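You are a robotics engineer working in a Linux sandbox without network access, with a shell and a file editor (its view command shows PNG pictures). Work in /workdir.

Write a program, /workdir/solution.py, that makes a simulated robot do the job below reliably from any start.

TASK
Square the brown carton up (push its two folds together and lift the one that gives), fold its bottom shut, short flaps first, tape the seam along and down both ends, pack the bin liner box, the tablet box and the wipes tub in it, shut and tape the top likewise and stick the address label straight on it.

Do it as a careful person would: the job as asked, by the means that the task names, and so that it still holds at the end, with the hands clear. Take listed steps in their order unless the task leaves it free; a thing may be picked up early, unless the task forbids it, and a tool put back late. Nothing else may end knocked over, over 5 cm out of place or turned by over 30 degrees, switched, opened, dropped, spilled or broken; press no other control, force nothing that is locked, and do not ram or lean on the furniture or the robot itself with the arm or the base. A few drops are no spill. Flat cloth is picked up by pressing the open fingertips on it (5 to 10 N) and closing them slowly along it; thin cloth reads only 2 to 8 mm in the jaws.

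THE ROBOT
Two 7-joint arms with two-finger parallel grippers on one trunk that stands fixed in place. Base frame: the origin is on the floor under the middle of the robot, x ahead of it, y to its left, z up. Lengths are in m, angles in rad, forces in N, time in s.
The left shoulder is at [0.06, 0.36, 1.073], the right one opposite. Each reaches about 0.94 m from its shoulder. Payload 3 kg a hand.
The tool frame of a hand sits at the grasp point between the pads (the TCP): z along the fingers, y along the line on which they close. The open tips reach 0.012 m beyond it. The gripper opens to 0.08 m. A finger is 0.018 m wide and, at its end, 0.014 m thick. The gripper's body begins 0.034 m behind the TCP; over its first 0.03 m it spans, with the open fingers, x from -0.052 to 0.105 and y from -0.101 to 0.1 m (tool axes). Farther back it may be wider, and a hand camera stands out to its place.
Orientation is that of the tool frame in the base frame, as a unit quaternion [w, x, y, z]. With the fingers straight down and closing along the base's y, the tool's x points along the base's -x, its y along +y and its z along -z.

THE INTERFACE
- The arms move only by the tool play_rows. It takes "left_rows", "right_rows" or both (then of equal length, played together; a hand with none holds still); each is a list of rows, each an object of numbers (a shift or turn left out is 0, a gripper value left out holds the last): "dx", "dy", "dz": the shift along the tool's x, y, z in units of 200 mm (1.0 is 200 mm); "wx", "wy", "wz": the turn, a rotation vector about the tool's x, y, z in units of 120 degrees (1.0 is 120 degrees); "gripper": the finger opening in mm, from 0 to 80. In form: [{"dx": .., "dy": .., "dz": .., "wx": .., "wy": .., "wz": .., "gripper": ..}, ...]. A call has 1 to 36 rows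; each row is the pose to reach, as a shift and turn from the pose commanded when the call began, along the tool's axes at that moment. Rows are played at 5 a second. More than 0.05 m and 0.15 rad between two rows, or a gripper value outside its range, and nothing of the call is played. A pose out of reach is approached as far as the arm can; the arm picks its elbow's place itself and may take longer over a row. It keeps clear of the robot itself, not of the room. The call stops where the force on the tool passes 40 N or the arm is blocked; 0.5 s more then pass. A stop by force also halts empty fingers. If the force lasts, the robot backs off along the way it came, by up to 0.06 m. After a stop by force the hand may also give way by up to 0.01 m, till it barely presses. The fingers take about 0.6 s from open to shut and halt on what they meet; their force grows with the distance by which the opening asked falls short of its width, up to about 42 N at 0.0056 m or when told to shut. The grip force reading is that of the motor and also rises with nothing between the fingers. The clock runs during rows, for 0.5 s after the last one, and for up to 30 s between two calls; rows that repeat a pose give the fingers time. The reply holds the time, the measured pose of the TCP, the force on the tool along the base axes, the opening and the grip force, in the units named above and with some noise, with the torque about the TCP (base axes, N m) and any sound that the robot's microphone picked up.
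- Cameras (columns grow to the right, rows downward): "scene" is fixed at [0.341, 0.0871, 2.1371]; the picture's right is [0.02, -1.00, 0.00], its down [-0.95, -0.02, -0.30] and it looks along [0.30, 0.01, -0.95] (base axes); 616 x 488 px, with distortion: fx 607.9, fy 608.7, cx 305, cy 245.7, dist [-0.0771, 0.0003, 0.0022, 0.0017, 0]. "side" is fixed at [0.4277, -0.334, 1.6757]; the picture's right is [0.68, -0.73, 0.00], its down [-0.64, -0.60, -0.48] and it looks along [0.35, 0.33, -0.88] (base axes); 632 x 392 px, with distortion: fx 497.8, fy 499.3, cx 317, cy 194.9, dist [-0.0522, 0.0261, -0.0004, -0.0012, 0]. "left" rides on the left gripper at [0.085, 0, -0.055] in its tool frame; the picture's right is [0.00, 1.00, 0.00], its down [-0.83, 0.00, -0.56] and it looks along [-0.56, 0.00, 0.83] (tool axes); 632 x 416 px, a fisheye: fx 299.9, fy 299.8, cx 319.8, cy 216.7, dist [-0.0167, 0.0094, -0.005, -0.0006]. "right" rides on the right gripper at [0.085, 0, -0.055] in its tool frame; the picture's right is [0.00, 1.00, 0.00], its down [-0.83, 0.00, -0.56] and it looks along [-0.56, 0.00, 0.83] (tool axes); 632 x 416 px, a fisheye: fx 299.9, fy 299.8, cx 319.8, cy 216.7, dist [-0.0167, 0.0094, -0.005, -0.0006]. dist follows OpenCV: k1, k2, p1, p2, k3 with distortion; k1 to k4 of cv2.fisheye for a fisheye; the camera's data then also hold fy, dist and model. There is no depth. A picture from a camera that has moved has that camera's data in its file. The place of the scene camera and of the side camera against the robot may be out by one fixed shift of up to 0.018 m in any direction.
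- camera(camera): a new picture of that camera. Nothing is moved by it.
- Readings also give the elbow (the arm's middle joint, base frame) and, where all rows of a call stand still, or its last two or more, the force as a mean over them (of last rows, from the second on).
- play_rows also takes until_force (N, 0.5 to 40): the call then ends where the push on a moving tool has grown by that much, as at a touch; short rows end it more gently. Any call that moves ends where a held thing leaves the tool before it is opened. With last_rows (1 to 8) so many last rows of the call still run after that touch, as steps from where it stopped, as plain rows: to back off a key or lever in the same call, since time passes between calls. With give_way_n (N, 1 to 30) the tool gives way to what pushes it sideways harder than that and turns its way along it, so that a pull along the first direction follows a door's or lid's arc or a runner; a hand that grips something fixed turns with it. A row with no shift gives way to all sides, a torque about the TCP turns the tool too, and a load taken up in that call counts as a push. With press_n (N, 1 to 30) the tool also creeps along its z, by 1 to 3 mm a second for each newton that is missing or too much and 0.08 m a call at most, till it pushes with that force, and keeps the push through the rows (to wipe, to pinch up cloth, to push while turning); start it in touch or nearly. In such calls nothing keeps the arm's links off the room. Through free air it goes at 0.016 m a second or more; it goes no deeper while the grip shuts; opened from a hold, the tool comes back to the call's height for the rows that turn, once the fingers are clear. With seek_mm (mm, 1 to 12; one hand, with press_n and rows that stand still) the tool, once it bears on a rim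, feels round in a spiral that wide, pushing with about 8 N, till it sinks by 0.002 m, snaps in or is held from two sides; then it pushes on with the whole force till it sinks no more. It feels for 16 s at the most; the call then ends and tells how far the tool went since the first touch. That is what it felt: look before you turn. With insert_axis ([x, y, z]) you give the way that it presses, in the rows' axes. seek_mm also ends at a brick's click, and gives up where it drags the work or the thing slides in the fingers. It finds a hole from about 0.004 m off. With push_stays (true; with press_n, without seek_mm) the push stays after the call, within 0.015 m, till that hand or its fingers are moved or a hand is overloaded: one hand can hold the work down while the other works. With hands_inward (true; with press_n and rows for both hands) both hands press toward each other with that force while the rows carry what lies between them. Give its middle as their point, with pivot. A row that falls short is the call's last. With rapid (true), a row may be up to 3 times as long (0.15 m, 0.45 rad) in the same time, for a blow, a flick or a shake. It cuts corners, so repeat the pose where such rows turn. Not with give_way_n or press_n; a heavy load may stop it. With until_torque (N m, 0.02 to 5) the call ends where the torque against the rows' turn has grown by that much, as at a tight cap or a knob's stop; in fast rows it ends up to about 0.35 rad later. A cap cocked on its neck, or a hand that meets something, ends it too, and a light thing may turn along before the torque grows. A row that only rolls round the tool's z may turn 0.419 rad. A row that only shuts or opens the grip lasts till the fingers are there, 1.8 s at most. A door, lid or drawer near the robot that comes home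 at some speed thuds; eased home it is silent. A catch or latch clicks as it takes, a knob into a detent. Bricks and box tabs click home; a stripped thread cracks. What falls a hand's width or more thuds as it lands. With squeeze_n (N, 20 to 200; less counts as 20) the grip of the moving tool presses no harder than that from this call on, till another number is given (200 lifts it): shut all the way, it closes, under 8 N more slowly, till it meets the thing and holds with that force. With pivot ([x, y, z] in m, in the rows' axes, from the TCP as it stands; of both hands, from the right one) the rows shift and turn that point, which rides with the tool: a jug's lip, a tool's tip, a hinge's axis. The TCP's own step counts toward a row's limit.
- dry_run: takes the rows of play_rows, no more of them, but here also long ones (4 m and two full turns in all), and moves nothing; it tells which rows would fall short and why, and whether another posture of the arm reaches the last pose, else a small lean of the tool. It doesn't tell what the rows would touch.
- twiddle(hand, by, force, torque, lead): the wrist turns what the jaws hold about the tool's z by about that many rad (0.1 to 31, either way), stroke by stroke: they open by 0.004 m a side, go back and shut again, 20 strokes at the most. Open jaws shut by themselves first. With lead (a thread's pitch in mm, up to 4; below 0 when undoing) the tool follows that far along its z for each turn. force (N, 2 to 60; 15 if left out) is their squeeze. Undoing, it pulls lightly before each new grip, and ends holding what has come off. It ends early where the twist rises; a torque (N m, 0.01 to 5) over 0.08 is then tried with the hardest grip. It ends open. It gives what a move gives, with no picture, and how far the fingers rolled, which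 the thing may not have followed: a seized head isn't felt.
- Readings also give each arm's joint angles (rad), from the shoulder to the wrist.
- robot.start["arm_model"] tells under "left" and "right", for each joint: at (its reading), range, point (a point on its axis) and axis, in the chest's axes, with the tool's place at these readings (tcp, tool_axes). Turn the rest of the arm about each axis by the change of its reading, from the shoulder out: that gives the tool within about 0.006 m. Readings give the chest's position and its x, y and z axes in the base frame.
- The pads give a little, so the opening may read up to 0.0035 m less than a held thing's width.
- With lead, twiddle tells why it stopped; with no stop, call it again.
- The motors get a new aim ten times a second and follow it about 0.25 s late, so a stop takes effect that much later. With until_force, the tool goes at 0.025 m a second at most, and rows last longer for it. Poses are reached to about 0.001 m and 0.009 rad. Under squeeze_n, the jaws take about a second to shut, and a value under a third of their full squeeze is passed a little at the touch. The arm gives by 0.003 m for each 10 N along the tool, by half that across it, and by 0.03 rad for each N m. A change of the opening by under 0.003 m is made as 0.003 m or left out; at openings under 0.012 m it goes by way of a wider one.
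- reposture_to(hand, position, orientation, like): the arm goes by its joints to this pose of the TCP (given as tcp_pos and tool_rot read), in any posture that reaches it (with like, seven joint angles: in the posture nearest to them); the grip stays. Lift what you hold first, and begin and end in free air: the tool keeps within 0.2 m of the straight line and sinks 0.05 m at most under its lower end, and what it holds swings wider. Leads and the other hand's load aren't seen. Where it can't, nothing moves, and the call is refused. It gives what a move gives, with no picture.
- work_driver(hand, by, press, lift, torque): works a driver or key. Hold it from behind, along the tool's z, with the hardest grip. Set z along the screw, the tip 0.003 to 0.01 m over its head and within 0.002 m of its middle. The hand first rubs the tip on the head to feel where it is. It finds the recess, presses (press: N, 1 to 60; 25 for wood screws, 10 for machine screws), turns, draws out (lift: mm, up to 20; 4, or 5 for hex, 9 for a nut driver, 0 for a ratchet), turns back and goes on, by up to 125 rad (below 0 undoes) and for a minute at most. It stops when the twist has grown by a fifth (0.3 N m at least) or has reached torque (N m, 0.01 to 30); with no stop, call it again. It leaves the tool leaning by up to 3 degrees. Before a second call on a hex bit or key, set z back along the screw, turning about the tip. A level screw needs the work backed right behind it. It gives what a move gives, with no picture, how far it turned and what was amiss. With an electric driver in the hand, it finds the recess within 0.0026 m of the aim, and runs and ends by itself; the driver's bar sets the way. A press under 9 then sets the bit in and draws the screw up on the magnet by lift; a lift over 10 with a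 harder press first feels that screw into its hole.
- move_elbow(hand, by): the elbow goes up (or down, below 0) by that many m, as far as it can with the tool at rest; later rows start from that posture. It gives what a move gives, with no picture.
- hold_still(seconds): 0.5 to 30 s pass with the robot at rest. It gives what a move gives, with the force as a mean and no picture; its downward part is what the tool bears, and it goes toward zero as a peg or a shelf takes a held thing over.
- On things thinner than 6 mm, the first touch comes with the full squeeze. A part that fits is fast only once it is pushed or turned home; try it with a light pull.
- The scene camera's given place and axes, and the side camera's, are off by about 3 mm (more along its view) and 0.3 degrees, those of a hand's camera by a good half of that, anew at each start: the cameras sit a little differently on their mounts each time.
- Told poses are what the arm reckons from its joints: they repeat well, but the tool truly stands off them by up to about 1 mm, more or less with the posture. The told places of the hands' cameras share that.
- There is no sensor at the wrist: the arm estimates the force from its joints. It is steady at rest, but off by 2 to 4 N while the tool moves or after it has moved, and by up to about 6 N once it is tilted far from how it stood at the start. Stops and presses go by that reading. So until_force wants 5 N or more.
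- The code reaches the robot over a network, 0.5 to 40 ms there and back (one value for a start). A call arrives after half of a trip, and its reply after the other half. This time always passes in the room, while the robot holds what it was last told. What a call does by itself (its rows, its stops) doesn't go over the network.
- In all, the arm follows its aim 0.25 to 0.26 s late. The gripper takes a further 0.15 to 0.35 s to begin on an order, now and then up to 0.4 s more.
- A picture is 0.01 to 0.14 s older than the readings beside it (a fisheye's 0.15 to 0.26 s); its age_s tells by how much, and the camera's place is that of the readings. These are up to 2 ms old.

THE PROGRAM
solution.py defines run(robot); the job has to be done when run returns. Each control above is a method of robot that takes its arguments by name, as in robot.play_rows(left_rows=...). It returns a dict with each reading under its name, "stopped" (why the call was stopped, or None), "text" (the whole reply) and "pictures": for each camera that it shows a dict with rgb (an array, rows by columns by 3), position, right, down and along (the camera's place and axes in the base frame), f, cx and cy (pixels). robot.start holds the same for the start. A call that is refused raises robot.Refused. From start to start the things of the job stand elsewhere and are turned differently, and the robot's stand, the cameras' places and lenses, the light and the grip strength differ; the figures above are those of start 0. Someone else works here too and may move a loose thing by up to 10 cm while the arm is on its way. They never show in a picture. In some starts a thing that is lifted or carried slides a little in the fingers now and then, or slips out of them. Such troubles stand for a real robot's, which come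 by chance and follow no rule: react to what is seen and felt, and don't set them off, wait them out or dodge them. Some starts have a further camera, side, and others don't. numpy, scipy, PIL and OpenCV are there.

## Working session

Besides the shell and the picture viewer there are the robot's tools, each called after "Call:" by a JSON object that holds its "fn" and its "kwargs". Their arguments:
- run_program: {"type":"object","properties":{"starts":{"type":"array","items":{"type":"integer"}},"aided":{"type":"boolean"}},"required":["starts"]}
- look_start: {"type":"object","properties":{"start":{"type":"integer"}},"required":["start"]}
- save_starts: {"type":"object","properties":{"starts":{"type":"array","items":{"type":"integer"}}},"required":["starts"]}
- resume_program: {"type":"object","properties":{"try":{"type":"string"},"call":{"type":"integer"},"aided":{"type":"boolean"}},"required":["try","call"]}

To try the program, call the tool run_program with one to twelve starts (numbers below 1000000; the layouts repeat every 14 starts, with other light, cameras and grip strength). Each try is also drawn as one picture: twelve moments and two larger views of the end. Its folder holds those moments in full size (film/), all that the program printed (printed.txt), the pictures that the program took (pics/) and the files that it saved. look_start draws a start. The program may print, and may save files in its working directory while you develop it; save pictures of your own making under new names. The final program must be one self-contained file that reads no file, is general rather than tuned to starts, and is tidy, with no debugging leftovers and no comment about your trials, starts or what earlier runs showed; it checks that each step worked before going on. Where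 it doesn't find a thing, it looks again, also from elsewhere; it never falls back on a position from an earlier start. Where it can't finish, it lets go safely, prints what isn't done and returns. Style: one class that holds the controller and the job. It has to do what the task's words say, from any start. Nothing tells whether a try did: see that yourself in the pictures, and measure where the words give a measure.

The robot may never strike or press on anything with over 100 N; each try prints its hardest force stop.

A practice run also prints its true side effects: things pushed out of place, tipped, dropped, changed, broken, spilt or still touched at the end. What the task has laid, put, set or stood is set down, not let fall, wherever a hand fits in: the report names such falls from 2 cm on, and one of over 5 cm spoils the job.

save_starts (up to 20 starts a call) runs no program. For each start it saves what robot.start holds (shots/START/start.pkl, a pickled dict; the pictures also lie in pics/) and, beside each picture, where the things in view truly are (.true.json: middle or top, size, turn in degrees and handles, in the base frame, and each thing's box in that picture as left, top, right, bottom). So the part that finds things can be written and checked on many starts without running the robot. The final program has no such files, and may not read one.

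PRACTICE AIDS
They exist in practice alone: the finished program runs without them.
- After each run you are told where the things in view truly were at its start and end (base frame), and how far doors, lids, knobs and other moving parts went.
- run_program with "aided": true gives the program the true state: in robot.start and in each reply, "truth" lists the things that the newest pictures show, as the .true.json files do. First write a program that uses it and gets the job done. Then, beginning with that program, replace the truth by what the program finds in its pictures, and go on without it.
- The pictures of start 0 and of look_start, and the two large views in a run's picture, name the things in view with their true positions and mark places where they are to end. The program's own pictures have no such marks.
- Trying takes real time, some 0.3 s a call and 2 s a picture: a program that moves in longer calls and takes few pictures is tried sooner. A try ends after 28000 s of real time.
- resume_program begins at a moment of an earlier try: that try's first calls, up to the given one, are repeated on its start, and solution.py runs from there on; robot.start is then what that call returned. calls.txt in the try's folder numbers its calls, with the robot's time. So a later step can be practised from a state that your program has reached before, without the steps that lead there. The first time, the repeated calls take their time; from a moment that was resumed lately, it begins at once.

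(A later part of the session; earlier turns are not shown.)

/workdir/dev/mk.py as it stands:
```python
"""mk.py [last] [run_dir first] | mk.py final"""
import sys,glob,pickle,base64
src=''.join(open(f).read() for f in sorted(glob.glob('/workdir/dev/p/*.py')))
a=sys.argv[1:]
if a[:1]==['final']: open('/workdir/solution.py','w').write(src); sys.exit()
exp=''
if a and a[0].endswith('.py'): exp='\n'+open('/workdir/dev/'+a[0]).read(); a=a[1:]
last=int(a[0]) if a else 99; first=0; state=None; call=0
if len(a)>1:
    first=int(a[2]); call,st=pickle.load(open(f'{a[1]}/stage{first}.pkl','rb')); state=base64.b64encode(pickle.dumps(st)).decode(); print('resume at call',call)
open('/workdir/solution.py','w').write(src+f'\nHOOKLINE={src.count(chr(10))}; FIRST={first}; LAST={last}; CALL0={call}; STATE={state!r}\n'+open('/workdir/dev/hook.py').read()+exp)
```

View /workdir/dev/m1.png

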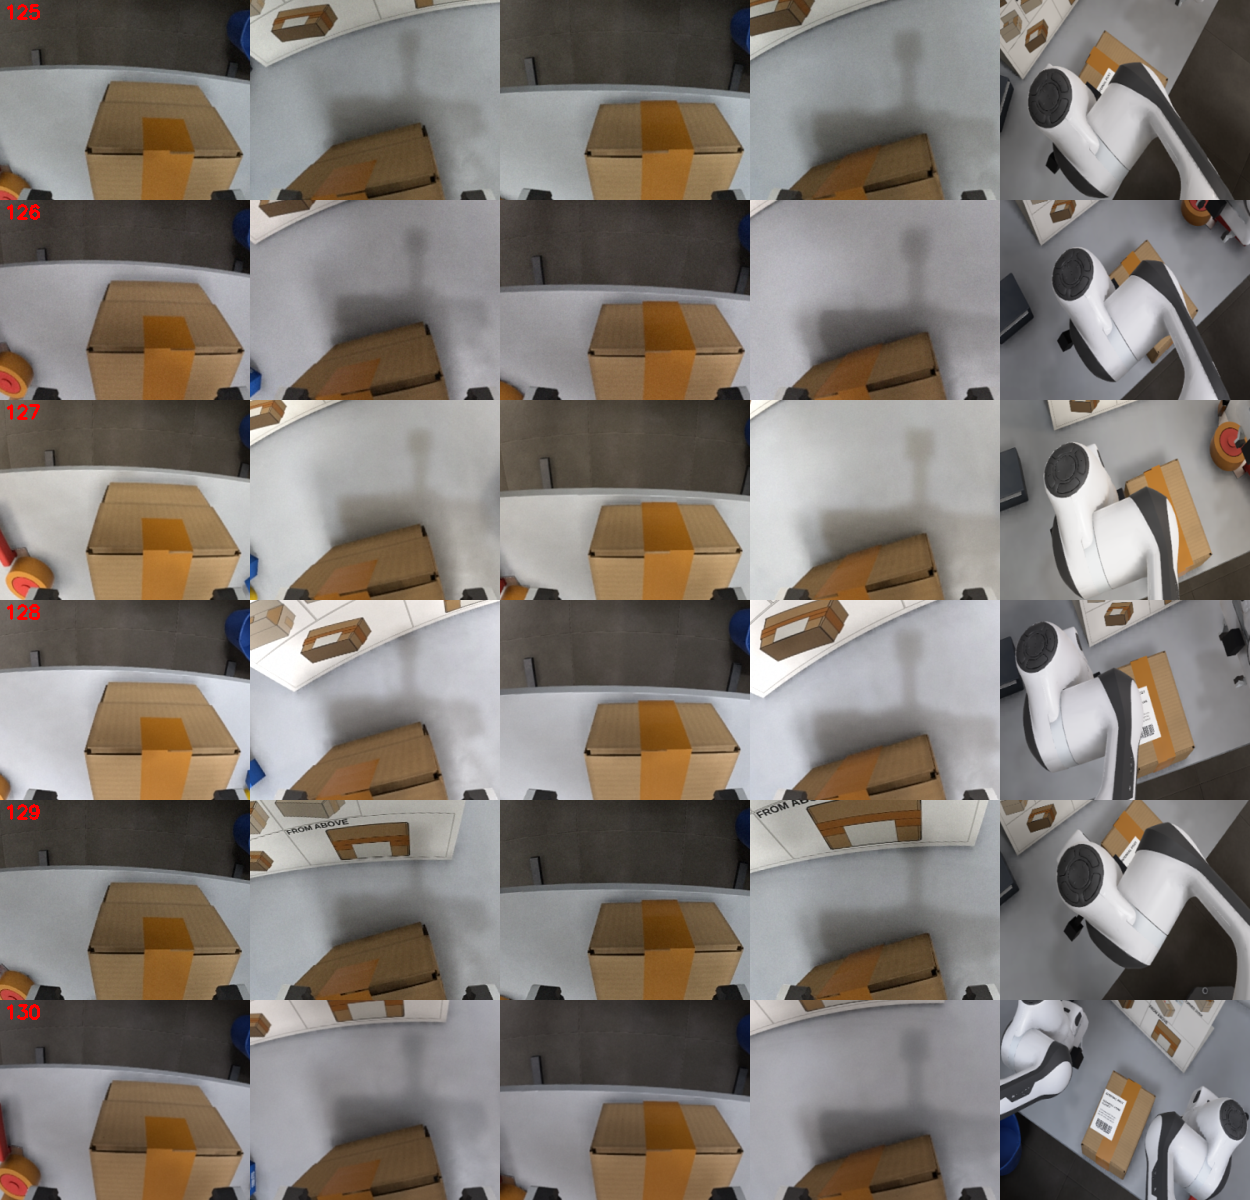

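View /workdir/dev/m2.png

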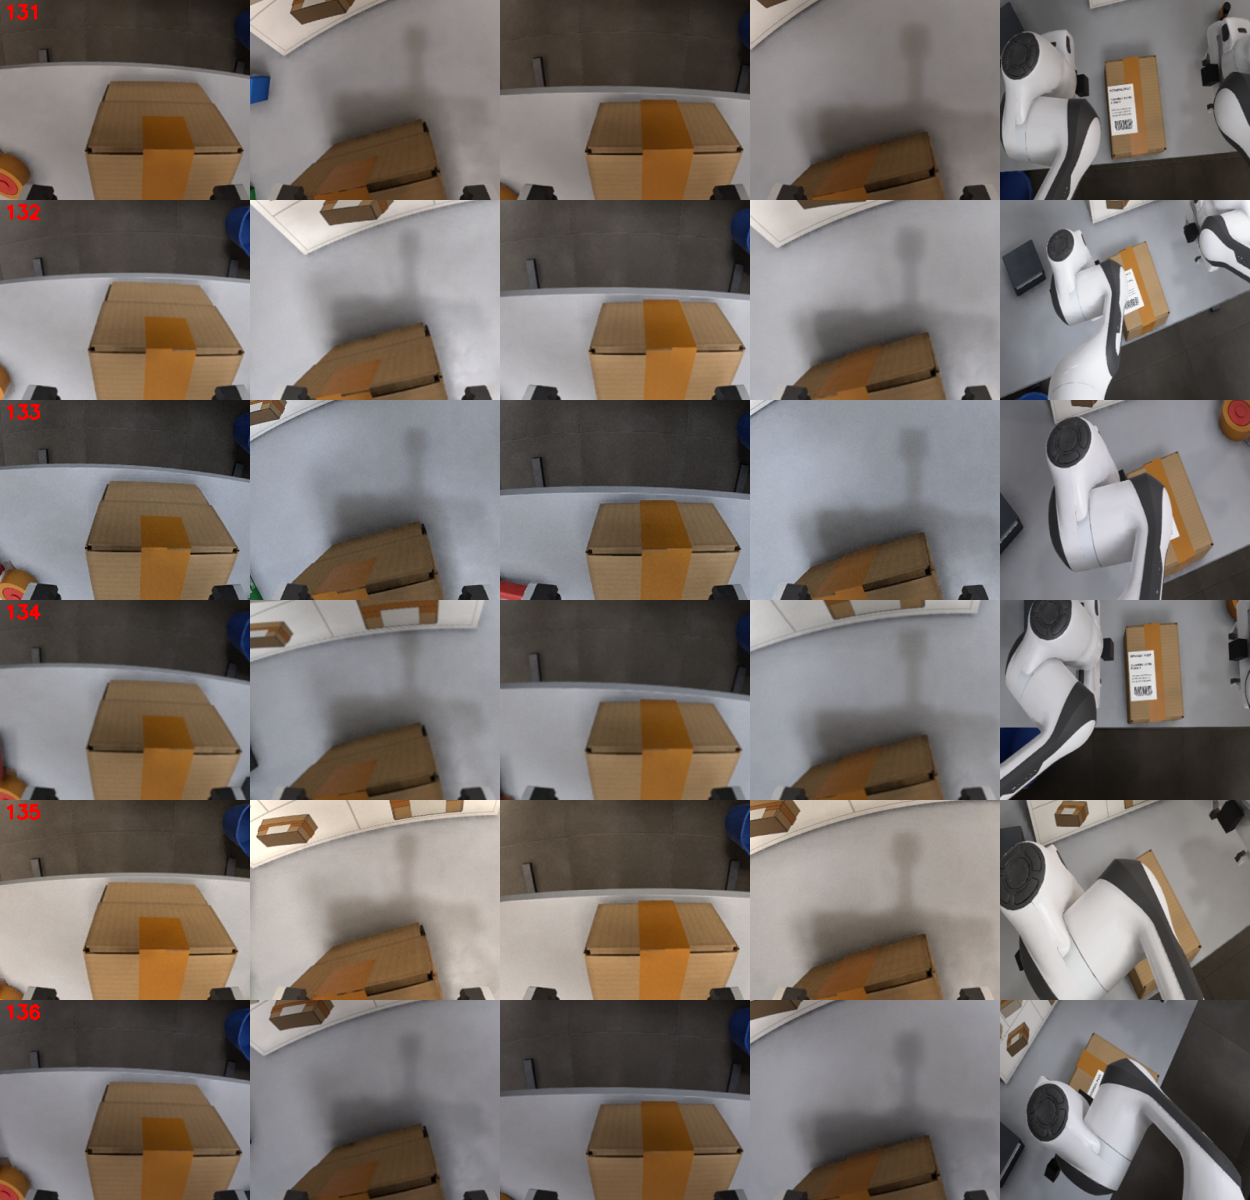

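```bash
cd /workdir/runs; ls 089_start133; head -5 089_start133/calls.txt; for s in 125 126 127 128 129 130 131 132 133 134 135 136; do echo "== $s: $(grep -c reposture 089_start$s/calls.txt) repostures; $(grep -c -i 'left the tool' 089_start$s/calls.txt) slips; $(grep -c -i 'thud' 089_start$s/calls.txt) thuds"; done; grep -n -B3 reposture 089_start133/calls.txt | cut -c1-200 | head -60
```

```text
calls.txt
film
film.png
pics
printed.txt
solution.py
1 4.2 s play_rows
2 4.2 s camera
3 4.2 s camera
4 8.6 s play_rows
5 8.6 s camera
== 125: 0 repostures; 0 slips; 0 thuds
== 126: 0 repostures; 0 slips; 0 thuds
== 127: 0 repostures; 0 slips; 0 thuds
== 128: 0 repostures; 0 slips; 0 thuds
== 129: 0 repostures; 0 slips; 0 thuds
== 130: 0 repostures; 0 slips; 0 thuds
== 131: 0 repostures; 0 slips; 0 thuds
== 132: 2 repostures; 0 slips; 0 thuds
== 133: 8 repostures; 0 slips; 0 thuds
== 134: 0 repostures; 0 slips; 0 thuds
== 135: 0 repostures; 0 slips; 0 thuds
== 136: 0 repostures; 0 slips; 0 thuds
151-151 367.8 s play_rows
152-152 369.6 s play_rows
153-153 374.9 s play_rows
154:154 375.8 s reposture_to
155:155 377.3 s reposture_to
--
295-295 693.5 s play_rows
296-296 695.1 s play_rows
297-297 701.7 s play_rows
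298:298 702.6 s reposture_to
299:299 704.0 s reposture_to
--
412-412 1002.5 s play_rows
413-413 1004.3 s play_rows
414-414 1010.0 s play_rows
415:415 1011.4 s reposture_to
416:416 1013.1 s reposture_to
--
479-479 1138.1 s play_rows
480-480 1139.8 s play_rows
481-481 1144.8 s play_rows
482:482 1145.7 s reposture_to
483:483 1147.0 s reposture_to
```

View /workdir/runs/089_start133/film.png

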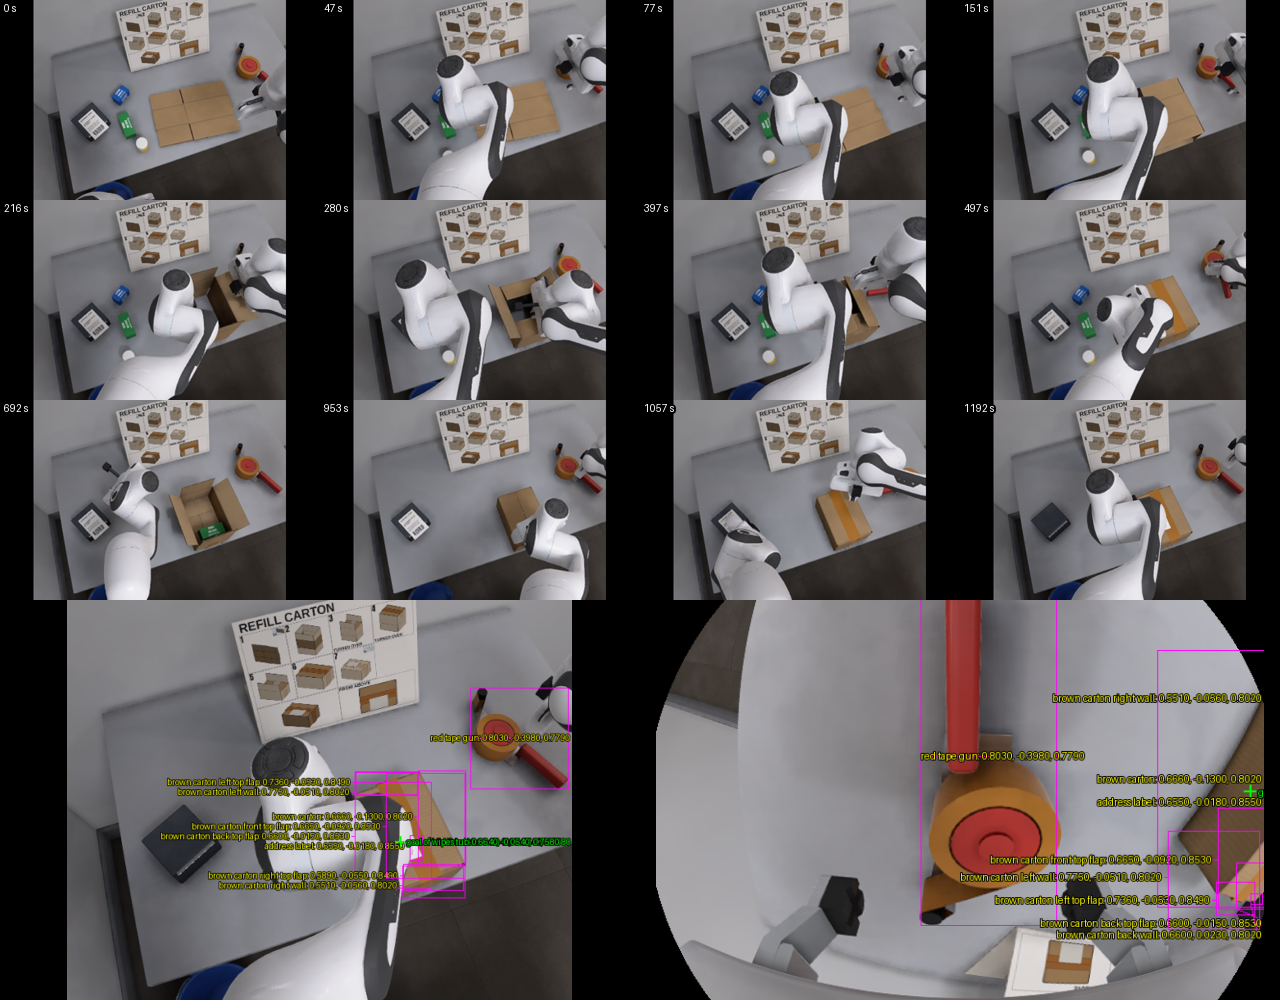

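```bash
cd /workdir/dev; python3 mk.py; cat hook.py | head -120
```

```text
# ---------------- dev hook ----------------
import pickle, base64, sys as _sys, traceback
np.set_printoptions(precision=4, suppress=True, linewidth=220)
_log = open('log.txt', 'w', buffering=1)
def L(*a): print(*a, file=_log)
def _f(v, n=0): return '[' + ' '.join(f'{x:.{n}f}' for x in v) + ']'
def _who():
    fr = _sys._getframe(1); names = []
    while fr:
        n = fr.f_code.co_name
        if fr.f_lineno < HOOKLINE and n not in ('play', 'play_both', 'nudge', 'settle', 'work', 'run', '<listcomp>', '<lambda>', '<dictcomp>', 'picture', 'pictures_from') and fr.f_globals is globals(): names.append(f'{n}:{fr.f_lineno}')
        fr = fr.f_back
    return '<'.join(names[:2])
class Spy:
    def __init__(s, robot):
        s.r = robot; s.start = robot.start; s.Refused = robot.Refused; s.n = CALL0; s.T = {}; s.fresh = {}; s.last = dict(robot.start); s.job = None
    def __getattr__(s, name):
        fn = getattr(s.r, name)
        def call(**kw):
            s.n += 1
            try: r = fn(**kw)
            except s.Refused as e:
                L(s.n, name, _who(), 'REFUSED', e); raise
            t = r.get('truth'); t = (t['things'] if isinstance(t, dict) else t) or []
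            if name == 'camera':
                s.T.update({x['name']: x for x in t}); s.fresh.update({x['name']: s.n for x in t})
                pc = dict(r['pictures'][kw['camera']]); rgb = pc.pop('rgb')
                pickle.dump(dict(pic=pc, png=cv2.imencode('.png', rgb)[1], truth=t, mount=s.job.mounts.get(kw['camera']), carton=s.job.carton, top=s.job.top, places=s.job.places), open(f"c{s.n:03d}_{kw['camera']}.pkl", 'wb'))
                L(s.n, 'pic', kw['camera'], _who())
                return r
            s.last.update(r)
            hs = [h for h in SIDE if h + "_rows" in kw or kw.get("hand") == h or (h == LEFT and "lay_strip" in _who() and "rip" in r["text"])] or list(SIDE)
            o = f"{s.n} t{r.get('time', 0):.0f} {_who()} {'' if name == 'play_rows' else name}"
            for h in hs:
                if h + '_tcp_pos' in r: o += f" |{h[0]} {_f(np.array(r[h + '_tcp_pos']) * 1000)} F{_f(r[h + '_force'], 1)} w{r[h + '_gripper_width'] * 1000:.1f} g{r[h + '_grip_force']:.0f} T{_f(r[h + '_ft_torque'], 2)} q{_f(r[h + '_joint angles'], 1)}"
            L(o)
            for l in r['text'].split('\n'):
                if l and not l.startswith(('left_', 'right_', 'time', 'chest', 'truth', 'left joints', 'right joints', 'stops so far', 'taken')): L('     >>', l[:200])
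            return r
        return call
class Dev(CartonPacker):
    def truth_carton(s):
        T = {n: t for n, t in s.robot.T.items() if s.robot.fresh[n] > s.robot.n - 3 and n.startswith('brown')}
        c = T.get('brown carton'); o = ''
        if c: o += f"front {c['centre']} yaw {c['yaw']} tilt {c['tilt']} "
        if 'brown carton inside' in T: o += f"inside {T['brown carton inside']['top']} "
        return o + ' '.join(f"{n.split()[2][0]}{n.split()[3][0].upper()}={t['now']}" for n, t in sorted(T.items(), key=lambda x: x[0].split()[::-1]) if 'now' in t and abs(t['now']) > 1)
    def match_carton(s, *a):
        r = super().match_carton(*a); L('   FIT', None if r[0] is None else (_f(r[0][:2] * 1000, 1), _f(r[0][2:], 1)), f'sc {r[1]:.2f}'); L('   TRUE', s.truth_carton()); return r
    def calibrate(s, *a):
        r = super().calibrate(*a); L('   CAL', r, s.carton, [_f(m * [1, 1, 1, 1e3, 1e3, 1e3], 2) for m in s.mounts.values()]); return r
    def check_hold(s):
        try: super().check_hold()
        finally: L('   HOLD', _f(s.hold * [1e3, 1e3, 1], 1), f'sc {LASTSCORE[0]:.2f}')
    def taped(s, p, line):
        r = super().taped(p, line); L('   TAPED', r, _f([np.median(sample(p, line + s.left * o)[1:].prod(0)) for o in (-.038, -.011, .011, .038)], 2)); return r
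    def is_packed(s, n):
        r = super().is_packed(n); L('   PACKED', n, r); return r
    def find_label(s):
        try: r = super().find_label()
        finally: L(f'   LABEL sc {LASTSCORE[0]:.2f}', s.robot.T.get('address label'))
        L('   LABEL at', _f((spot(r) - spot(s.carton)) @ turn(UP, s.carton[2]) * 1000, 1), f'{r[2] - s.carton[2]:.1f}'); return r
    def slot_shade(s, p, yaw):
        r = super().slot_shade(p, yaw); L(f'   slot {yaw:.0f} {r:.2f}'); return r
    def spot_thing(s, name, picture):
        r = super().spot_thing(name, picture); t = s.robot.T.get('red tape gun' if name == GUN else name); o = f'   SPOT {name} {r} {s.places.get(name)} sc {LASTSCORE[0]:.2f}'
        if t and name in s.places:
            c = t['handles'][0] if name == GUN else t['centre']; p = s.places[name]
            o += f" err {_f((p[:2] - c[:2]) * 1000, 1)} {wrap(p[2] - t['yaw'] - 90 * (name == LABEL), 180):.1f} z{c[2]} tilt {t['tilt']}"
        L(o); return r
    def find_gun(s):
        try: r = super().find_gun()
        finally: L(f'   GUN sc {LASTSCORE[0]:.2f}', s.robot.T.get('red tape gun'))
        L('   GUN at', _f(r[0] * 1000), 'u', _f(r[1][:, 0], 2), 'v', _f(r[1][:, 1], 2), 'w', _f(r[1][:, 2], 2)); return r
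    def steps(s):
        def wrap_step(i, name, fn):
            def go():
                L(f'=== stage {i} {name} after call {s.robot.n}')
                if i not in _saved: _saved.add(i); pickle.dump((s.robot.n, {k: v for k, v in vars(s).items() if k not in ('robot', 'state')}), open(f'stage{i}.pkl', 'wb'))
                try: fn()
                except RuntimeError as e: L('!!! TROUBLE', e); print('trouble in', name, ':', str(e)[:110]); raise
                except BaseException: L(traceback.format_exc()[-900:]); raise
            return go
        return [(n, wrap_step(i, n, f)) for i, (n, f) in enumerate(super().steps())][FIRST:LAST]
_saved = set(); LASTSCORE = [0]; _match = match
def match(*a, **k):
    r = _match(*a, **k); LASTSCORE[0] = r[1]; return r
def run(robot):
    spy = Spy(robot); job = Dev(spy); spy.job = job
    if STATE: vars(job).update(pickle.loads(base64.b64decode(STATE))); job.aim = {h: job.pose(h) for h in SIDE}
    job.work()
    if 'experiment' in globals(): experiment(job)
    L('END', spy.n, spy.last['time'])
```

Call:
{"fn": "run_program", "kwargs": {"starts": [132,133], "aided": true}}

```text
start 132: the program ran to its end; ended at 949 s after 391 calls; force stops 0; side effects: none; picture: runs/090_start132/film.png
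truly, at the start (base frame, m): brown carton middle [0.646, 0.1, 0.752], turned -79.0 degrees; bin liner box middle [0.703, 0.341, 0.772], turned 162.0 degrees; brown carton inside top [0.603, 0.092, 0.828], turned -79.0 degrees; tablet box middle [0.812, 0.156, 0.775], turned -143.0 degrees; wipes tub middle [0.591, 0.268, 0.785], turned -71.0 degrees; address label middle [0.832, 0.295, 0.825], turned -81.0 degrees; brown carton back bottom flap middle [0.587, -0.063, 0.761], turned to 0.0 degrees (shut 90.0, open 0.0); brown carton back wall middle [0.674, -0.047, 0.761], turned to 178.0 degrees (shut 90.0, open 0.0); brown carton back top flap middle [0.762, -0.03, 0.761], turned to 0.0 degrees (shut 90.0, open 0.0); brown carton front bottom flap middle [0.559, 0.084, 0.752], turned to 0.0 degrees (shut 90.0, open 0.0); brown carton left bottom flap middle [0.556, 0.119, 0.758], turned to 0.0 degrees (shut 90.0, open 0.0); brown carton left wall middle [0.64, 0.135, 0.758], turned to 2.0 degrees (shut 90.0, open 0.0); brown carton front top flap middle [0.734, 0.117, 0.752], turned to 0.0 degrees (shut 90.0, open 0.0); brown carton left top flap middle [0.723, 0.151, 0.758], turned to 0.0 degrees (shut 90.0, open 0.0); label feeder middle [0.857, 0.299, 0.787], turned -81.0 degrees
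truly, at the end (base frame, m): brown carton middle [0.669, -0.178, 0.802], turned -178.0 degrees; bin liner box middle [0.604, -0.116, 0.78], turned 92.0 degrees; brown carton inside top [0.667, -0.101, 0.758], turned -178.0 degrees; tablet box middle [0.678, -0.13, 0.778], turned 92.0 degrees; wipes tub middle [0.662, -0.061, 0.789], turned 22.0 degrees; address label middle [0.656, -0.066, 0.855], turned -87.0 degrees; brown carton back top flap middle [0.663, -0.063, 0.853], turned to 90.2 degrees (shut 90.0, open 0.0); brown carton front top flap middle [0.668, -0.14, 0.853], turned to 90.2 degrees (shut 90.0, open 0.0); brown carton back wall middle [0.662, -0.025, 0.802], turned to 90.8 degrees (shut 90.0, open 0.0); brown carton left top flap middle [0.739, -0.099, 0.849], turned to 89.9 degrees (shut 90.0, open 0.0); brown carton right top flap middle [0.592, -0.103, 0.849], turned to 89.9 degrees (shut 90.0, open 0.0); brown carton left wall middle [0.777, -0.098, 0.802], turned to 89.2 degrees (shut 90.0, open 0.0); brown carton back bottom flap middle [0.663, -0.063, 0.752], turned to 90.0 degrees (shut 90.0, open 0.0); brown carton right wall middle [0.554, -0.105, 0.802], turned to 89.2 degrees (shut 90.0, open 0.0); brown carton front bottom flap middle [0.668, -0.14, 0.752], turned to 90.0 degrees (shut 90.0, open 0.0); brown carton left bottom flap middle [0.739, -0.099, 0.755], turned to 89.7 degrees (shut 90.0, open 0.0)
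truly, parts that move: brown carton back bottom flap turns from 90 (shut) to 0 (open) degrees: 0 at the start, -74.4 to 90.3 on the way, 90 at the end; brown carton back wall turns from 90 (shut) to 0 (open) degrees: 178 at the start, 45.2 to 178 on the way, 90.8 at the end; brown carton back top flap turns from 90 (shut) to 0 (open) degrees: 0 at the start, -74 to 90.3 on the way, 90.2 at the end; brown carton front bottom flap turns from 90 (shut) to 0 (open) degrees: 0 at the start, -75.5 to 90.3 on the way, 90 at the end; brown carton left bottom flap turns from 90 (shut) to 0 (open) degrees: 0 at the start, 0 to 106.7 on the way, 89.7 at the end; brown carton left wall turns from 90 (shut) to 0 (open) degrees: 2 at the start, 2 to 134.9 on the way, 89.2 at the end; brown carton front top flap turns from 90 (shut) to 0 (open) degrees: 0 at the start, -74.8 to 90.3 on the way, 90.2 at the end; brown carton left top flap turns from 90 (shut) to 0 (open) degrees: 0 at the start, 0 to 107.6 on the way, 89.9 at the end
trouble in packing the goods : the arm was stopped: stopped in row 3 (left hand): the held thing left the tool; the commanded pose is now the
The carton is packed, taped and labelled.

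start 133: the program ran to its end; ended at 966 s after 404 calls; force stops 0; side effects: none; picture: runs/090_start133/film.png
truly, at the start (base frame, m): brown carton middle [0.722, 0.032, 0.752], turned -96.0 degrees; bin liner box middle [0.742, 0.263, 0.772], turned -175.0 degrees; brown carton inside top [0.678, 0.037, 0.828], turned -96.0 degrees; tablet box middle [0.892, 0.252, 0.775], turned 127.0 degrees; wipes tub middle [0.637, 0.224, 0.785], turned 139.0 degrees; address label middle [0.775, 0.394, 0.825], turned -63.0 degrees; brown carton back bottom flap middle [0.618, -0.107, 0.761], turned to 0.0 degrees (shut 90.0, open 0.0); brown carton right bottom flap middle [0.618, -0.143, 0.754], turned to -0.0 degrees (shut 90.0, open 0.0); brown carton back wall middle [0.706, -0.117, 0.761], turned to 178.0 degrees (shut 90.0, open 0.0); brown carton front bottom flap middle [0.634, 0.042, 0.752], turned to 0.0 degrees (shut 90.0, open 0.0); brown carton back top flap middle [0.794, -0.126, 0.761], turned to 0.0 degrees (shut 90.0, open 0.0); brown carton left bottom flap middle [0.641, 0.076, 0.758], turned to 0.0 degrees (shut 90.0, open 0.0); brown carton left wall middle [0.726, 0.067, 0.758], turned to 2.0 degrees (shut 90.0, open 0.0); brown carton front top flap middle [0.81, 0.023, 0.752], turned to 0.0 degrees (shut 90.0, open 0.0)
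truly, at the end (base frame, m): brown carton middle [0.668, -0.134, 0.802], turned -178.0 degrees; bin liner box middle [0.602, -0.073, 0.78], turned 92.0 degrees; brown carton inside top [0.665, -0.057, 0.758], turned -178.0 degrees; tablet box middle [0.676, -0.088, 0.778], turned -88.0 degrees; wipes tub middle [0.663, -0.017, 0.789], turned -130.0 degrees; address label middle [0.657, -0.022, 0.855], turned -88.0 degrees; brown carton back top flap middle [0.662, -0.019, 0.853], turned to 90.2 degrees (shut 90.0, open 0.0); brown carton front top flap middle [0.666, -0.096, 0.853], turned to 90.2 degrees (shut 90.0, open 0.0); brown carton back wall middle [0.66, 0.02, 0.802], turned to 90.6 degrees (shut 90.0, open 0.0); brown carton left top flap middle [0.738, -0.055, 0.849], turned to 89.9 degrees (shut 90.0, open 0.0); brown carton right top flap middle [0.59, -0.06, 0.849], turned to 89.9 degrees (shut 90.0, open 0.0); brown carton left wall middle [0.776, -0.053, 0.802], turned to 89.4 degrees (shut 90.0, open 0.0); brown carton right wall middle [0.552, -0.061, 0.802], turned to 89.4 degrees (shut 90.0, open 0.0); brown carton back bottom flap middle [0.662, -0.019, 0.752], turned to 90.0 degrees (shut 90.0, open 0.0); brown carton front bottom flap middle [0.666, -0.096, 0.752], turned to 90.0 degrees (shut 90.0, open 0.0); brown carton left bottom flap middle [0.738, -0.055, 0.755], turned to 89.7 degrees (shut 90.0, open 0.0)
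truly, parts that move: brown carton back bottom flap turns from 90 (shut) to 0 (open) degrees: 0 at the start, -73.9 to 90.3 on the way, 90 at the end; brown carton right bottom flap turns from 90 (shut) to 0 (open) degrees: -0 at the start, -0 to 107.2 on the way, 89.7 at the end; brown carton back wall turns from 90 (shut) to 0 (open) degrees: 178 at the start, 46.1 to 178 on the way, 90.6 at the end; brown carton front bottom flap turns from 90 (shut) to 0 (open) degrees: 0 at the start, -74.4 to 90.3 on the way, 90 at the end; brown carton back top flap turns from 90 (shut) to 0 (open) degrees: 0 at the start, -74.7 to 90.3 on the way, 90.2 at the end; brown carton left bottom flap turns from 90 (shut) to 0 (open) degrees: 0 at the start, 0 to 106.3 on the way, 89.7 at the end; brown carton left wall turns from 90 (shut) to 0 (open) degrees: 2 at the start, 2 to 133.9 on the way, 89.4 at the end; brown carton front top flap turns from 90 (shut) to 0 (open) degrees: 0 at the start, -73.8 to 90.3 on the way, 90.2 at the end
The carton is packed, taped and labelled.
```

```bash
cd /workdir/runs/089_start133; sed -n '138,156p;284,300p;396,417p;450,504p' calls.txt | awk '{printf "%s:%s:%s  ", $1,$2,substr($4,1,4)} END{print ""}'; ls pics | grep png | tail -36 | tr '\n' ' '; cat pics/$(ls pics | grep json | tail -1)
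```

```text
138:345.7:play  139:346.9:play  140:347.9:play  141:349.0:play  142:349.0:came  143:349.1:came  144:353.4:play  145:353.4:came  146:355.3:play  147:358.3:play  148:359.4:play  149:365.1:play  150:366.7:play  151:367.8:play  152:369.6:play  153:374.9:play  154:375.8:repo  155:377.3:repo  156:382.3:play  284:673.2:play  285:673.3:came  286:675.0:play  287:682.8:play  288:684.8:play  289:684.8:came  290:686.2:play  291:688.6:play  292:689.9:play  293:691.7:play  294:692.8:play  295:693.5:play  296:695.1:play  297:701.7:play  298:702.6:repo  299:704.0:repo  300:708.3:play  396:953.3:play  397:956.2:play  398:957.4:play  399:964.1:play  400:964.1:came  401:970.8:play  402:972.7:play  403:973.6:play  404:978.3:play  405:979.7:play  406:984.2:play  407:987.5:play  408:990.6:play  409:994.1:play  410:1000.3:play  411:1001.4:play  412:1002.5:play  413:1004.3:play  414:1010.0:play  415:1011.4:repo  416:1013.1:repo  417:1018.1:play  450:1086.8:play  451:1088.6:play  452:1089.3:play  453:1091.0:play  454:1091.8:play  455:1093.5:play  456:1094.2:play  457:1096.0:play  458:1096.7:play  459:1101.3:play  460:1101.3:came  461:1101.3:came  462:1103.2:play  463:1103.2:came  464:1103.3:came  465:1108.1:play  466:1108.1:came  467:1111.3:play  468:1111.3:came  469:1113.9:play  470:1113.9:came  471:1117.9:play  472:1117.9:came  473:1126.4:play  474:1129.3:play  475:1130.9:play  476:1132.7:play  477:1136.2:play  478:1137.0:play  479:1138.1:play  480:1139.8:play  481:1144.8:play  482:1145.7:repo  483:1147.0:repo  484:1151.8:play  485:1151.8:came  486:1151.8:came  487:1156.6:play  488:1156.7:came  489:1159.8:play  490:1159.8:came  491:1162.4:play  492:1162.5:came  493:1166.4:play  494:1166.4:came  495:1174.0:play  496:1176.9:play  497:1178.6:play  498:1180.3:play  499:1182.5:play  500:1185.9:play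  501:1187.0:play  502:1189.4:play  503:1191.5:play  504:1191.5:came  
413_left.png 414_right.png 428_left.png 429_right.png 431_left.png 432_right.png 439_left.png 440_right.png 442_right.png 448_right.png 467_left.png 468_right.png 471_right.png 473_right.png 476_left.png 477_right.png 480_left.png 495_left.png 496_right.png 498_left.png 499_right.png 510_left.png 511_right.png 513_left.png 514_right.png 516_right.png 518_right.png 521_right.png 523_right.png 536_left.png 537_right.png 539_right.png 541_right.png 543_right.png 545_right.png 556_right.png {"position": [0.7011, -0.4586, 0.9748], "right": [-0.3775, 0.9261, -0.0012], "down": [0.7649, 0.3125, 0.5632], "along": [0.5219, 0.2117, -0.8263], "f": 299.9, "cx": 319.8, "cy": 216.7, "fy": 299.8, "dist": [-0.0167, 0.0094, -0.005, -0.0006], "model": "fisheye", "age_s": 0.17}
```

```bash
cd /workdir/runs/089_start133; python3 - <<'E'
import cv2,glob,numpy as np
fs=sorted(glob.glob('pics/*.png'))
print([f[5:-4] for f in fs if 150<int(f[5:8])<200], [f[5:-4] for f in fs if 315<int(f[5:8])<370])
pick=['516_right','518_right','539_right','541_right','556_right']
sel=[f for f in fs if 172<int(f[5:8])<186 and 'right' in f][:4]+[f for f in fs if 328<int(f[5:8])<352 and 'left' in f][:3]+['pics/%s.png'%p for p in pick]
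ims=[]
for f in sel:
    im=cv2.resize(cv2.imread(f),(316,208),interpolation=cv2.INTER_AREA); cv2.putText(im,f[5:-4],(4,18),0,0.6,(0,0,255),2); ims.append(im)
ims+=[ims[0]*0]*(-len(ims)%4)
cv2.imwrite('/workdir/dev/v.png',np.vstack([np.hstack(ims[i:i+4]) for i in range(0,len(ims),4)]))
E
```

```text
['160_left', '161_right', '163_left', '164_right', '171_left', '172_right', '174_right', '188_left', '189_right', '191_right', '193_right', '195_right', '198_right'] ['324_left', '326_left', '330_left', '343_left', '344_right', '347_left', '352_left', '363_left']
```

View /workdir/dev/v.png

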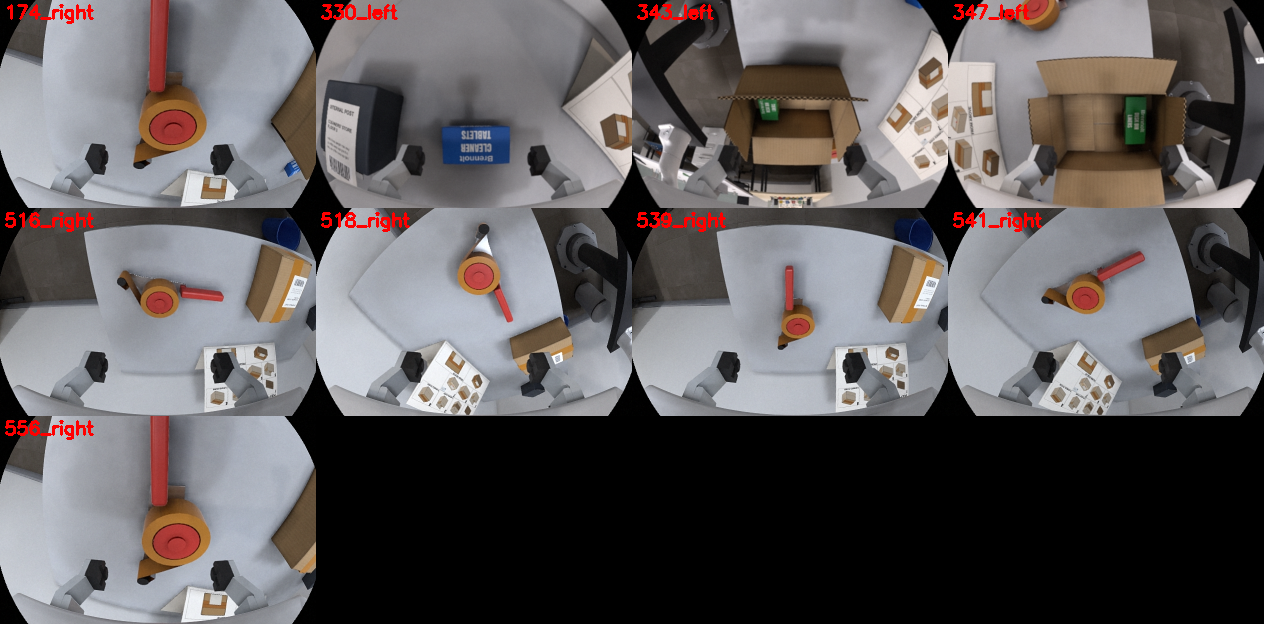

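Call:
{"fn": "run_program", "kwargs": {"starts": [137,138,139,140,141,142,143,144,145,146,147,148], "aided": true}}

```text
start 137: the program ran to its end; ended at 871 s after 365 calls; force stops 0; side effects: none; picture: runs/091_start137/film.png
truly, at the start (base frame, m): brown carton middle [0.683, 0.019, 0.752], turned -90.0 degrees; bin liner box middle [0.695, 0.217, 0.772], turned -25.0 degrees; brown carton inside top [0.639, 0.019, 0.828], turned -90.0 degrees; tablet box middle [0.757, 0.425, 0.775], turned -90.0 degrees; wipes tub middle [0.592, 0.198, 0.785], turned 127.0 degrees; address label middle [0.875, 0.31, 0.825], turned -90.0 degrees; brown carton back bottom flap middle [0.594, -0.131, 0.761], turned to 0.0 degrees (shut 90.0, open 0.0); brown carton front bottom flap middle [0.595, 0.019, 0.752], turned to 0.0 degrees (shut 90.0, open 0.0); brown carton left bottom flap middle [0.599, 0.054, 0.758], turned to 0.0 degrees (shut 90.0, open 0.0); brown carton right bottom flap middle [0.598, -0.166, 0.754], turned to -0.0 degrees (shut 90.0, open 0.0); brown carton back wall middle [0.683, -0.131, 0.761], turned to 178.0 degrees (shut 90.0, open 0.0); brown carton left wall middle [0.684, 0.054, 0.758], turned to 2.0 degrees (shut 90.0, open 0.0); brown carton right wall middle [0.682, -0.166, 0.754], turned to 2.0 degrees (shut 90.0, open 0.0)
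truly, at the end (base frame, m): brown carton middle [0.667, -0.185, 0.802], turned -179.0 degrees; bin liner box middle [0.603, -0.121, 0.78], turned 91.0 degrees; brown carton inside top [0.666, -0.108, 0.758], turned -179.0 degrees; tablet box middle [0.676, -0.137, 0.778], turned -89.0 degrees; wipes tub middle [0.669, -0.069, 0.789], turned -141.0 degrees; address label middle [0.656, -0.07, 0.855], turned -88.0 degrees; brown carton front top flap middle [0.666, -0.147, 0.853], turned to 90.2 degrees (shut 90.0, open 0.0); brown carton back top flap middle [0.663, -0.07, 0.853], turned to 90.2 degrees (shut 90.0, open 0.0); brown carton back wall middle [0.662, -0.031, 0.802], turned to 90.9 degrees (shut 90.0, open 0.0); brown carton right top flap middle [0.591, -0.109, 0.849], turned to 89.9 degrees (shut 90.0, open 0.0); brown carton left top flap middle [0.738, -0.107, 0.849], turned to 89.9 degrees (shut 90.0, open 0.0); red tape gun middle [0.751, -0.383, 0.779], turned 11.0 degrees; brown carton right wall middle [0.553, -0.11, 0.802], turned to 89.1 degrees (shut 90.0, open 0.0); brown carton front bottom flap middle [0.666, -0.147, 0.752], turned to 90.0 degrees (shut 90.0, open 0.0); brown carton left wall middle [0.777, -0.106, 0.802], turned to 89.1 degrees (shut 90.0, open 0.0); brown carton back bottom flap middle [0.663, -0.07, 0.752], turned to 90.0 degrees (shut 90.0, open 0.0)
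truly, parts that move: brown carton back bottom flap turns from 90 (shut) to 0 (open) degrees: 0 at the start, -74.2 to 90.3 on the way, 90 at the end; brown carton front bottom flap turns from 90 (shut) to 0 (open) degrees: 0 at the start, -75.1 to 90.3 on the way, 90 at the end; brown carton left bottom flap turns from 90 (shut) to 0 (open) degrees: 0 at the start, -1 to 107.3 on the way, 89.7 at the end; brown carton right bottom flap turns from 90 (shut) to 0 (open) degrees: -0 at the start, -0 to 106.8 on the way, 89.7 at the end; brown carton back wall turns from 90 (shut) to 0 (open) degrees: 178 at the start, 46 to 178 on the way, 90.9 at the end; brown carton left wall turns from 90 (shut) to 0 (open) degrees: 2 at the start, 2 to 134 on the way, 89.1 at the end; brown carton right wall turns from 90 (shut) to 0 (open) degrees: 2 at the start, 2 to 134 on the way, 89.1 at the end; brown carton back top flap turns from 90 (shut) to 0 (open) degrees: 0 at the start, -73.9 to 90.3 on the way, 90.2 at the end
The carton is packed, taped and labelled.

start 138: the program ran to its end; ended at 904 s after 377 calls; force stops 0; side effects: none; picture: runs/091_start138/film.png
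truly, at the start (base frame, m): brown carton middle [0.688, 0.049, 0.752], turned -94.0 degrees; bin liner box middle [0.84, 0.413, 0.772], turned -102.0 degrees; brown carton inside top [0.643, 0.052, 0.828], turned -94.0 degrees; tablet box middle [0.767, 0.232, 0.775], turned -97.0 degrees; wipes tub middle [0.627, 0.227, 0.785], turned -112.0 degrees; address label middle [0.917, 0.241, 0.825], turned -97.0 degrees; brown carton back bottom flap middle [0.589, -0.094, 0.761], turned to 0.0 degrees (shut 90.0, open 0.0); brown carton right bottom flap middle [0.59, -0.129, 0.754], turned to -0.0 degrees (shut 90.0, open 0.0); brown carton front bottom flap middle [0.599, 0.055, 0.752], turned to 0.0 degrees (shut 90.0, open 0.0); brown carton left bottom flap middle [0.605, 0.09, 0.758], turned to 0.0 degrees (shut 90.0, open 0.0); brown carton back wall middle [0.677, -0.1, 0.761], turned to 178.0 degrees (shut 90.0, open 0.0); brown carton right wall middle [0.675, -0.135, 0.754], turned to 2.0 degrees (shut 90.0, open 0.0); brown carton left wall middle [0.69, 0.084, 0.758], turned to 2.0 degrees (shut 90.0, open 0.0)
truly, at the end (base frame, m): brown carton middle [0.664, -0.132, 0.802], turned -179.0 degrees; bin liner box middle [0.596, -0.069, 0.78], turned 91.0 degrees; brown carton inside top [0.662, -0.055, 0.758], turned -179.0 degrees; tablet box middle [0.67, -0.084, 0.778], turned -90.0 degrees; wipes tub middle [0.657, -0.012, 0.789], turned -21.0 degrees; address label middle [0.656, -0.018, 0.855], turned -88.0 degrees; brown carton back top flap middle [0.657, -0.016, 0.853], turned to 90.2 degrees (shut 90.0, open 0.0); brown carton front top flap middle [0.663, -0.093, 0.853], turned to 90.2 degrees (shut 90.0, open 0.0); brown carton back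 wall middle [0.656, 0.022, 0.802], turned to 92.1 degrees (shut 90.0, open 0.0); brown carton right top flap middle [0.586, -0.055, 0.849], turned to 89.9 degrees (shut 90.0, open 0.0); brown carton left top flap middle [0.733, -0.055, 0.849], turned to 89.9 degrees (shut 90.0, open 0.0); brown carton back bottom flap middle [0.657, -0.016, 0.752], turned to 90.0 degrees (shut 90.0, open 0.0); brown carton right wall middle [0.548, -0.056, 0.802], turned to 87.9 degrees (shut 90.0, open 0.0); brown carton left wall middle [0.772, -0.053, 0.802], turned to 87.9 degrees (shut 90.0, open 0.0); brown carton front bottom flap middle [0.663, -0.093, 0.752], turned to 90.0 degrees (shut 90.0, open 0.0); brown carton right bottom flap middle [0.586, -0.055, 0.755], turned to 89.7 degrees (shut 90.0, open 0.0)
truly, parts that move: brown carton back bottom flap turns from 90 (shut) to 0 (open) degrees: 0 at the start, -74.5 to 90.3 on the way, 90 at the end; brown carton right bottom flap turns from 90 (shut) to 0 (open) degrees: -0 at the start, -0 to 106.6 on the way, 89.7 at the end; brown carton front bottom flap turns from 90 (shut) to 0 (open) degrees: 0 at the start, -74.7 to 90.3 on the way, 90 at the end; brown carton left bottom flap turns from 90 (shut) to 0 (open) degrees: 0 at the start, 0 to 106.6 on the way, 89.7 at the end; brown carton back wall turns from 90 (shut) to 0 (open) degrees: 178 at the start, 45.6 to 178 on the way, 92.1 at the end; brown carton right wall turns from 90 (shut) to 0 (open) degrees: 2 at the start, 2 to 134.4 on the way, 87.9 at the end; brown carton left wall turns from 90 (shut) to 0 (open) degrees: 2 at the start, 2 to 134.4 on the way, 87.9 at the end; brown carton left top flap turns from 90 (shut) to 0 (open) degrees: 0 at the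 start, 0 to 106 on the way, 89.9 at the end
The carton is packed, taped and labelled.

start 139: the program ran to its end; ended at 904 s after 375 calls; force stops 0; side effects: none; picture: runs/091_start139/film.png
truly, at the start (base frame, m): brown carton middle [0.711, -0.105, 0.752], turned -84.0 degrees; bin liner box middle [0.743, 0.15, 0.772], turned 139.0 degrees; brown carton inside top [0.667, -0.11, 0.828], turned -84.0 degrees; tablet box middle [0.583, 0.156, 0.775], turned 70.0 degrees; wipes tub middle [0.654, 0.302, 0.785], turned -14.0 degrees; address label middle [0.953, 0.193, 0.825], turned -68.0 degrees; brown carton front bottom flap middle [0.623, -0.115, 0.752], turned to 0.0 degrees (shut 90.0, open 0.0); brown carton left bottom flap middle [0.623, -0.08, 0.758], turned to 0.0 degrees (shut 90.0, open 0.0); brown carton back bottom flap middle [0.64, -0.264, 0.761], turned to 0.0 degrees (shut 90.0, open 0.0); brown carton left wall middle [0.707, -0.07, 0.758], turned to 2.0 degrees (shut 90.0, open 0.0); brown carton back wall middle [0.728, -0.254, 0.761], turned to 178.0 degrees (shut 90.0, open 0.0); brown carton left top flap middle [0.792, -0.06, 0.758], turned to 0.0 degrees (shut 90.0, open 0.0)
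truly, at the end (base frame, m): brown carton middle [0.669, -0.12, 0.802], turned -178.0 degrees; bin liner box middle [0.602, -0.056, 0.78], turned -88.0 degrees; brown carton inside top [0.666, -0.044, 0.758], turned -178.0 degrees; tablet box middle [0.676, -0.069, 0.778], turned 92.0 degrees; wipes tub middle [0.662, 0.002, 0.789], turned 77.0 degrees; address label middle [0.659, -0.006, 0.855], turned -88.0 degrees; brown carton back top flap middle [0.661, -0.005, 0.853], turned to 90.2 degrees (shut 90.0, open 0.0); brown carton front top flap middle [0.667, -0.082, 0.853], turned to 90.2 degrees (shut 90.0, open 0.0); brown carton back wall middle [0.66, 0.033, 0.802], turned to 91.5 degrees (shut 90.0, open 0.0); brown carton left top flap middle [0.738, -0.042, 0.849], turned to 89.9 degrees (shut 90.0, open 0.0); brown carton right top flap middle [0.591, -0.045, 0.849], turned to 89.9 degrees (shut 90.0, open 0.0); brown carton right wall middle [0.553, -0.047, 0.802], turned to 88.5 degrees (shut 90.0, open 0.0); brown carton left wall middle [0.776, -0.04, 0.802], turned to 88.5 degrees (shut 90.0, open 0.0); brown carton back bottom flap middle [0.661, -0.005, 0.752], turned to 90.0 degrees (shut 90.0, open 0.0); brown carton front bottom flap middle [0.667, -0.082, 0.752], turned to 90.0 degrees (shut 90.0, open 0.0); brown carton left bottom flap middle [0.738, -0.042, 0.755], turned to 89.7 degrees (shut 90.0, open 0.0)
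truly, parts that move: brown carton front bottom flap turns from 90 (shut) to 0 (open) degrees: 0 at the start, -74.3 to 90.3 on the way, 90 at the end; brown carton left bottom flap turns from 90 (shut) to 0 (open) degrees: 0 at the start, 0 to 107.4 on the way, 89.7 at the end; brown carton back bottom flap turns from 90 (shut) to 0 (open) degrees: 0 at the start, -74.3 to 90.3 on the way, 90 at the end; brown carton left wall turns from 90 (shut) to 0 (open) degrees: 2 at the start, 2 to 134.8 on the way, 88.5 at the end; brown carton back wall turns from 90 (shut) to 0 (open) degrees: 178 at the start, 45.2 to 178 on the way, 91.5 at the end; brown carton left top flap turns from 90 (shut) to 0 (open) degrees: 0 at the start, 0 to 107 on the way, 89.9 at the end; brown carton back top flap turns from 90 (shut) to 0 (open) degrees: 0 at the start, -74.5 to 90.3 on the way, 90.2 at the end; brown carton front top flap turns from 90 (shut) to 0 (open) degrees: 0 at the start, -74.6 to 90.3 on the way, 90.2 at the end
The carton is packed, taped and labelled.

start 140: the program ran to its end; ended at 863 s after 356 calls; force stops 0; side effects: none; picture: runs/091_start140/film.png
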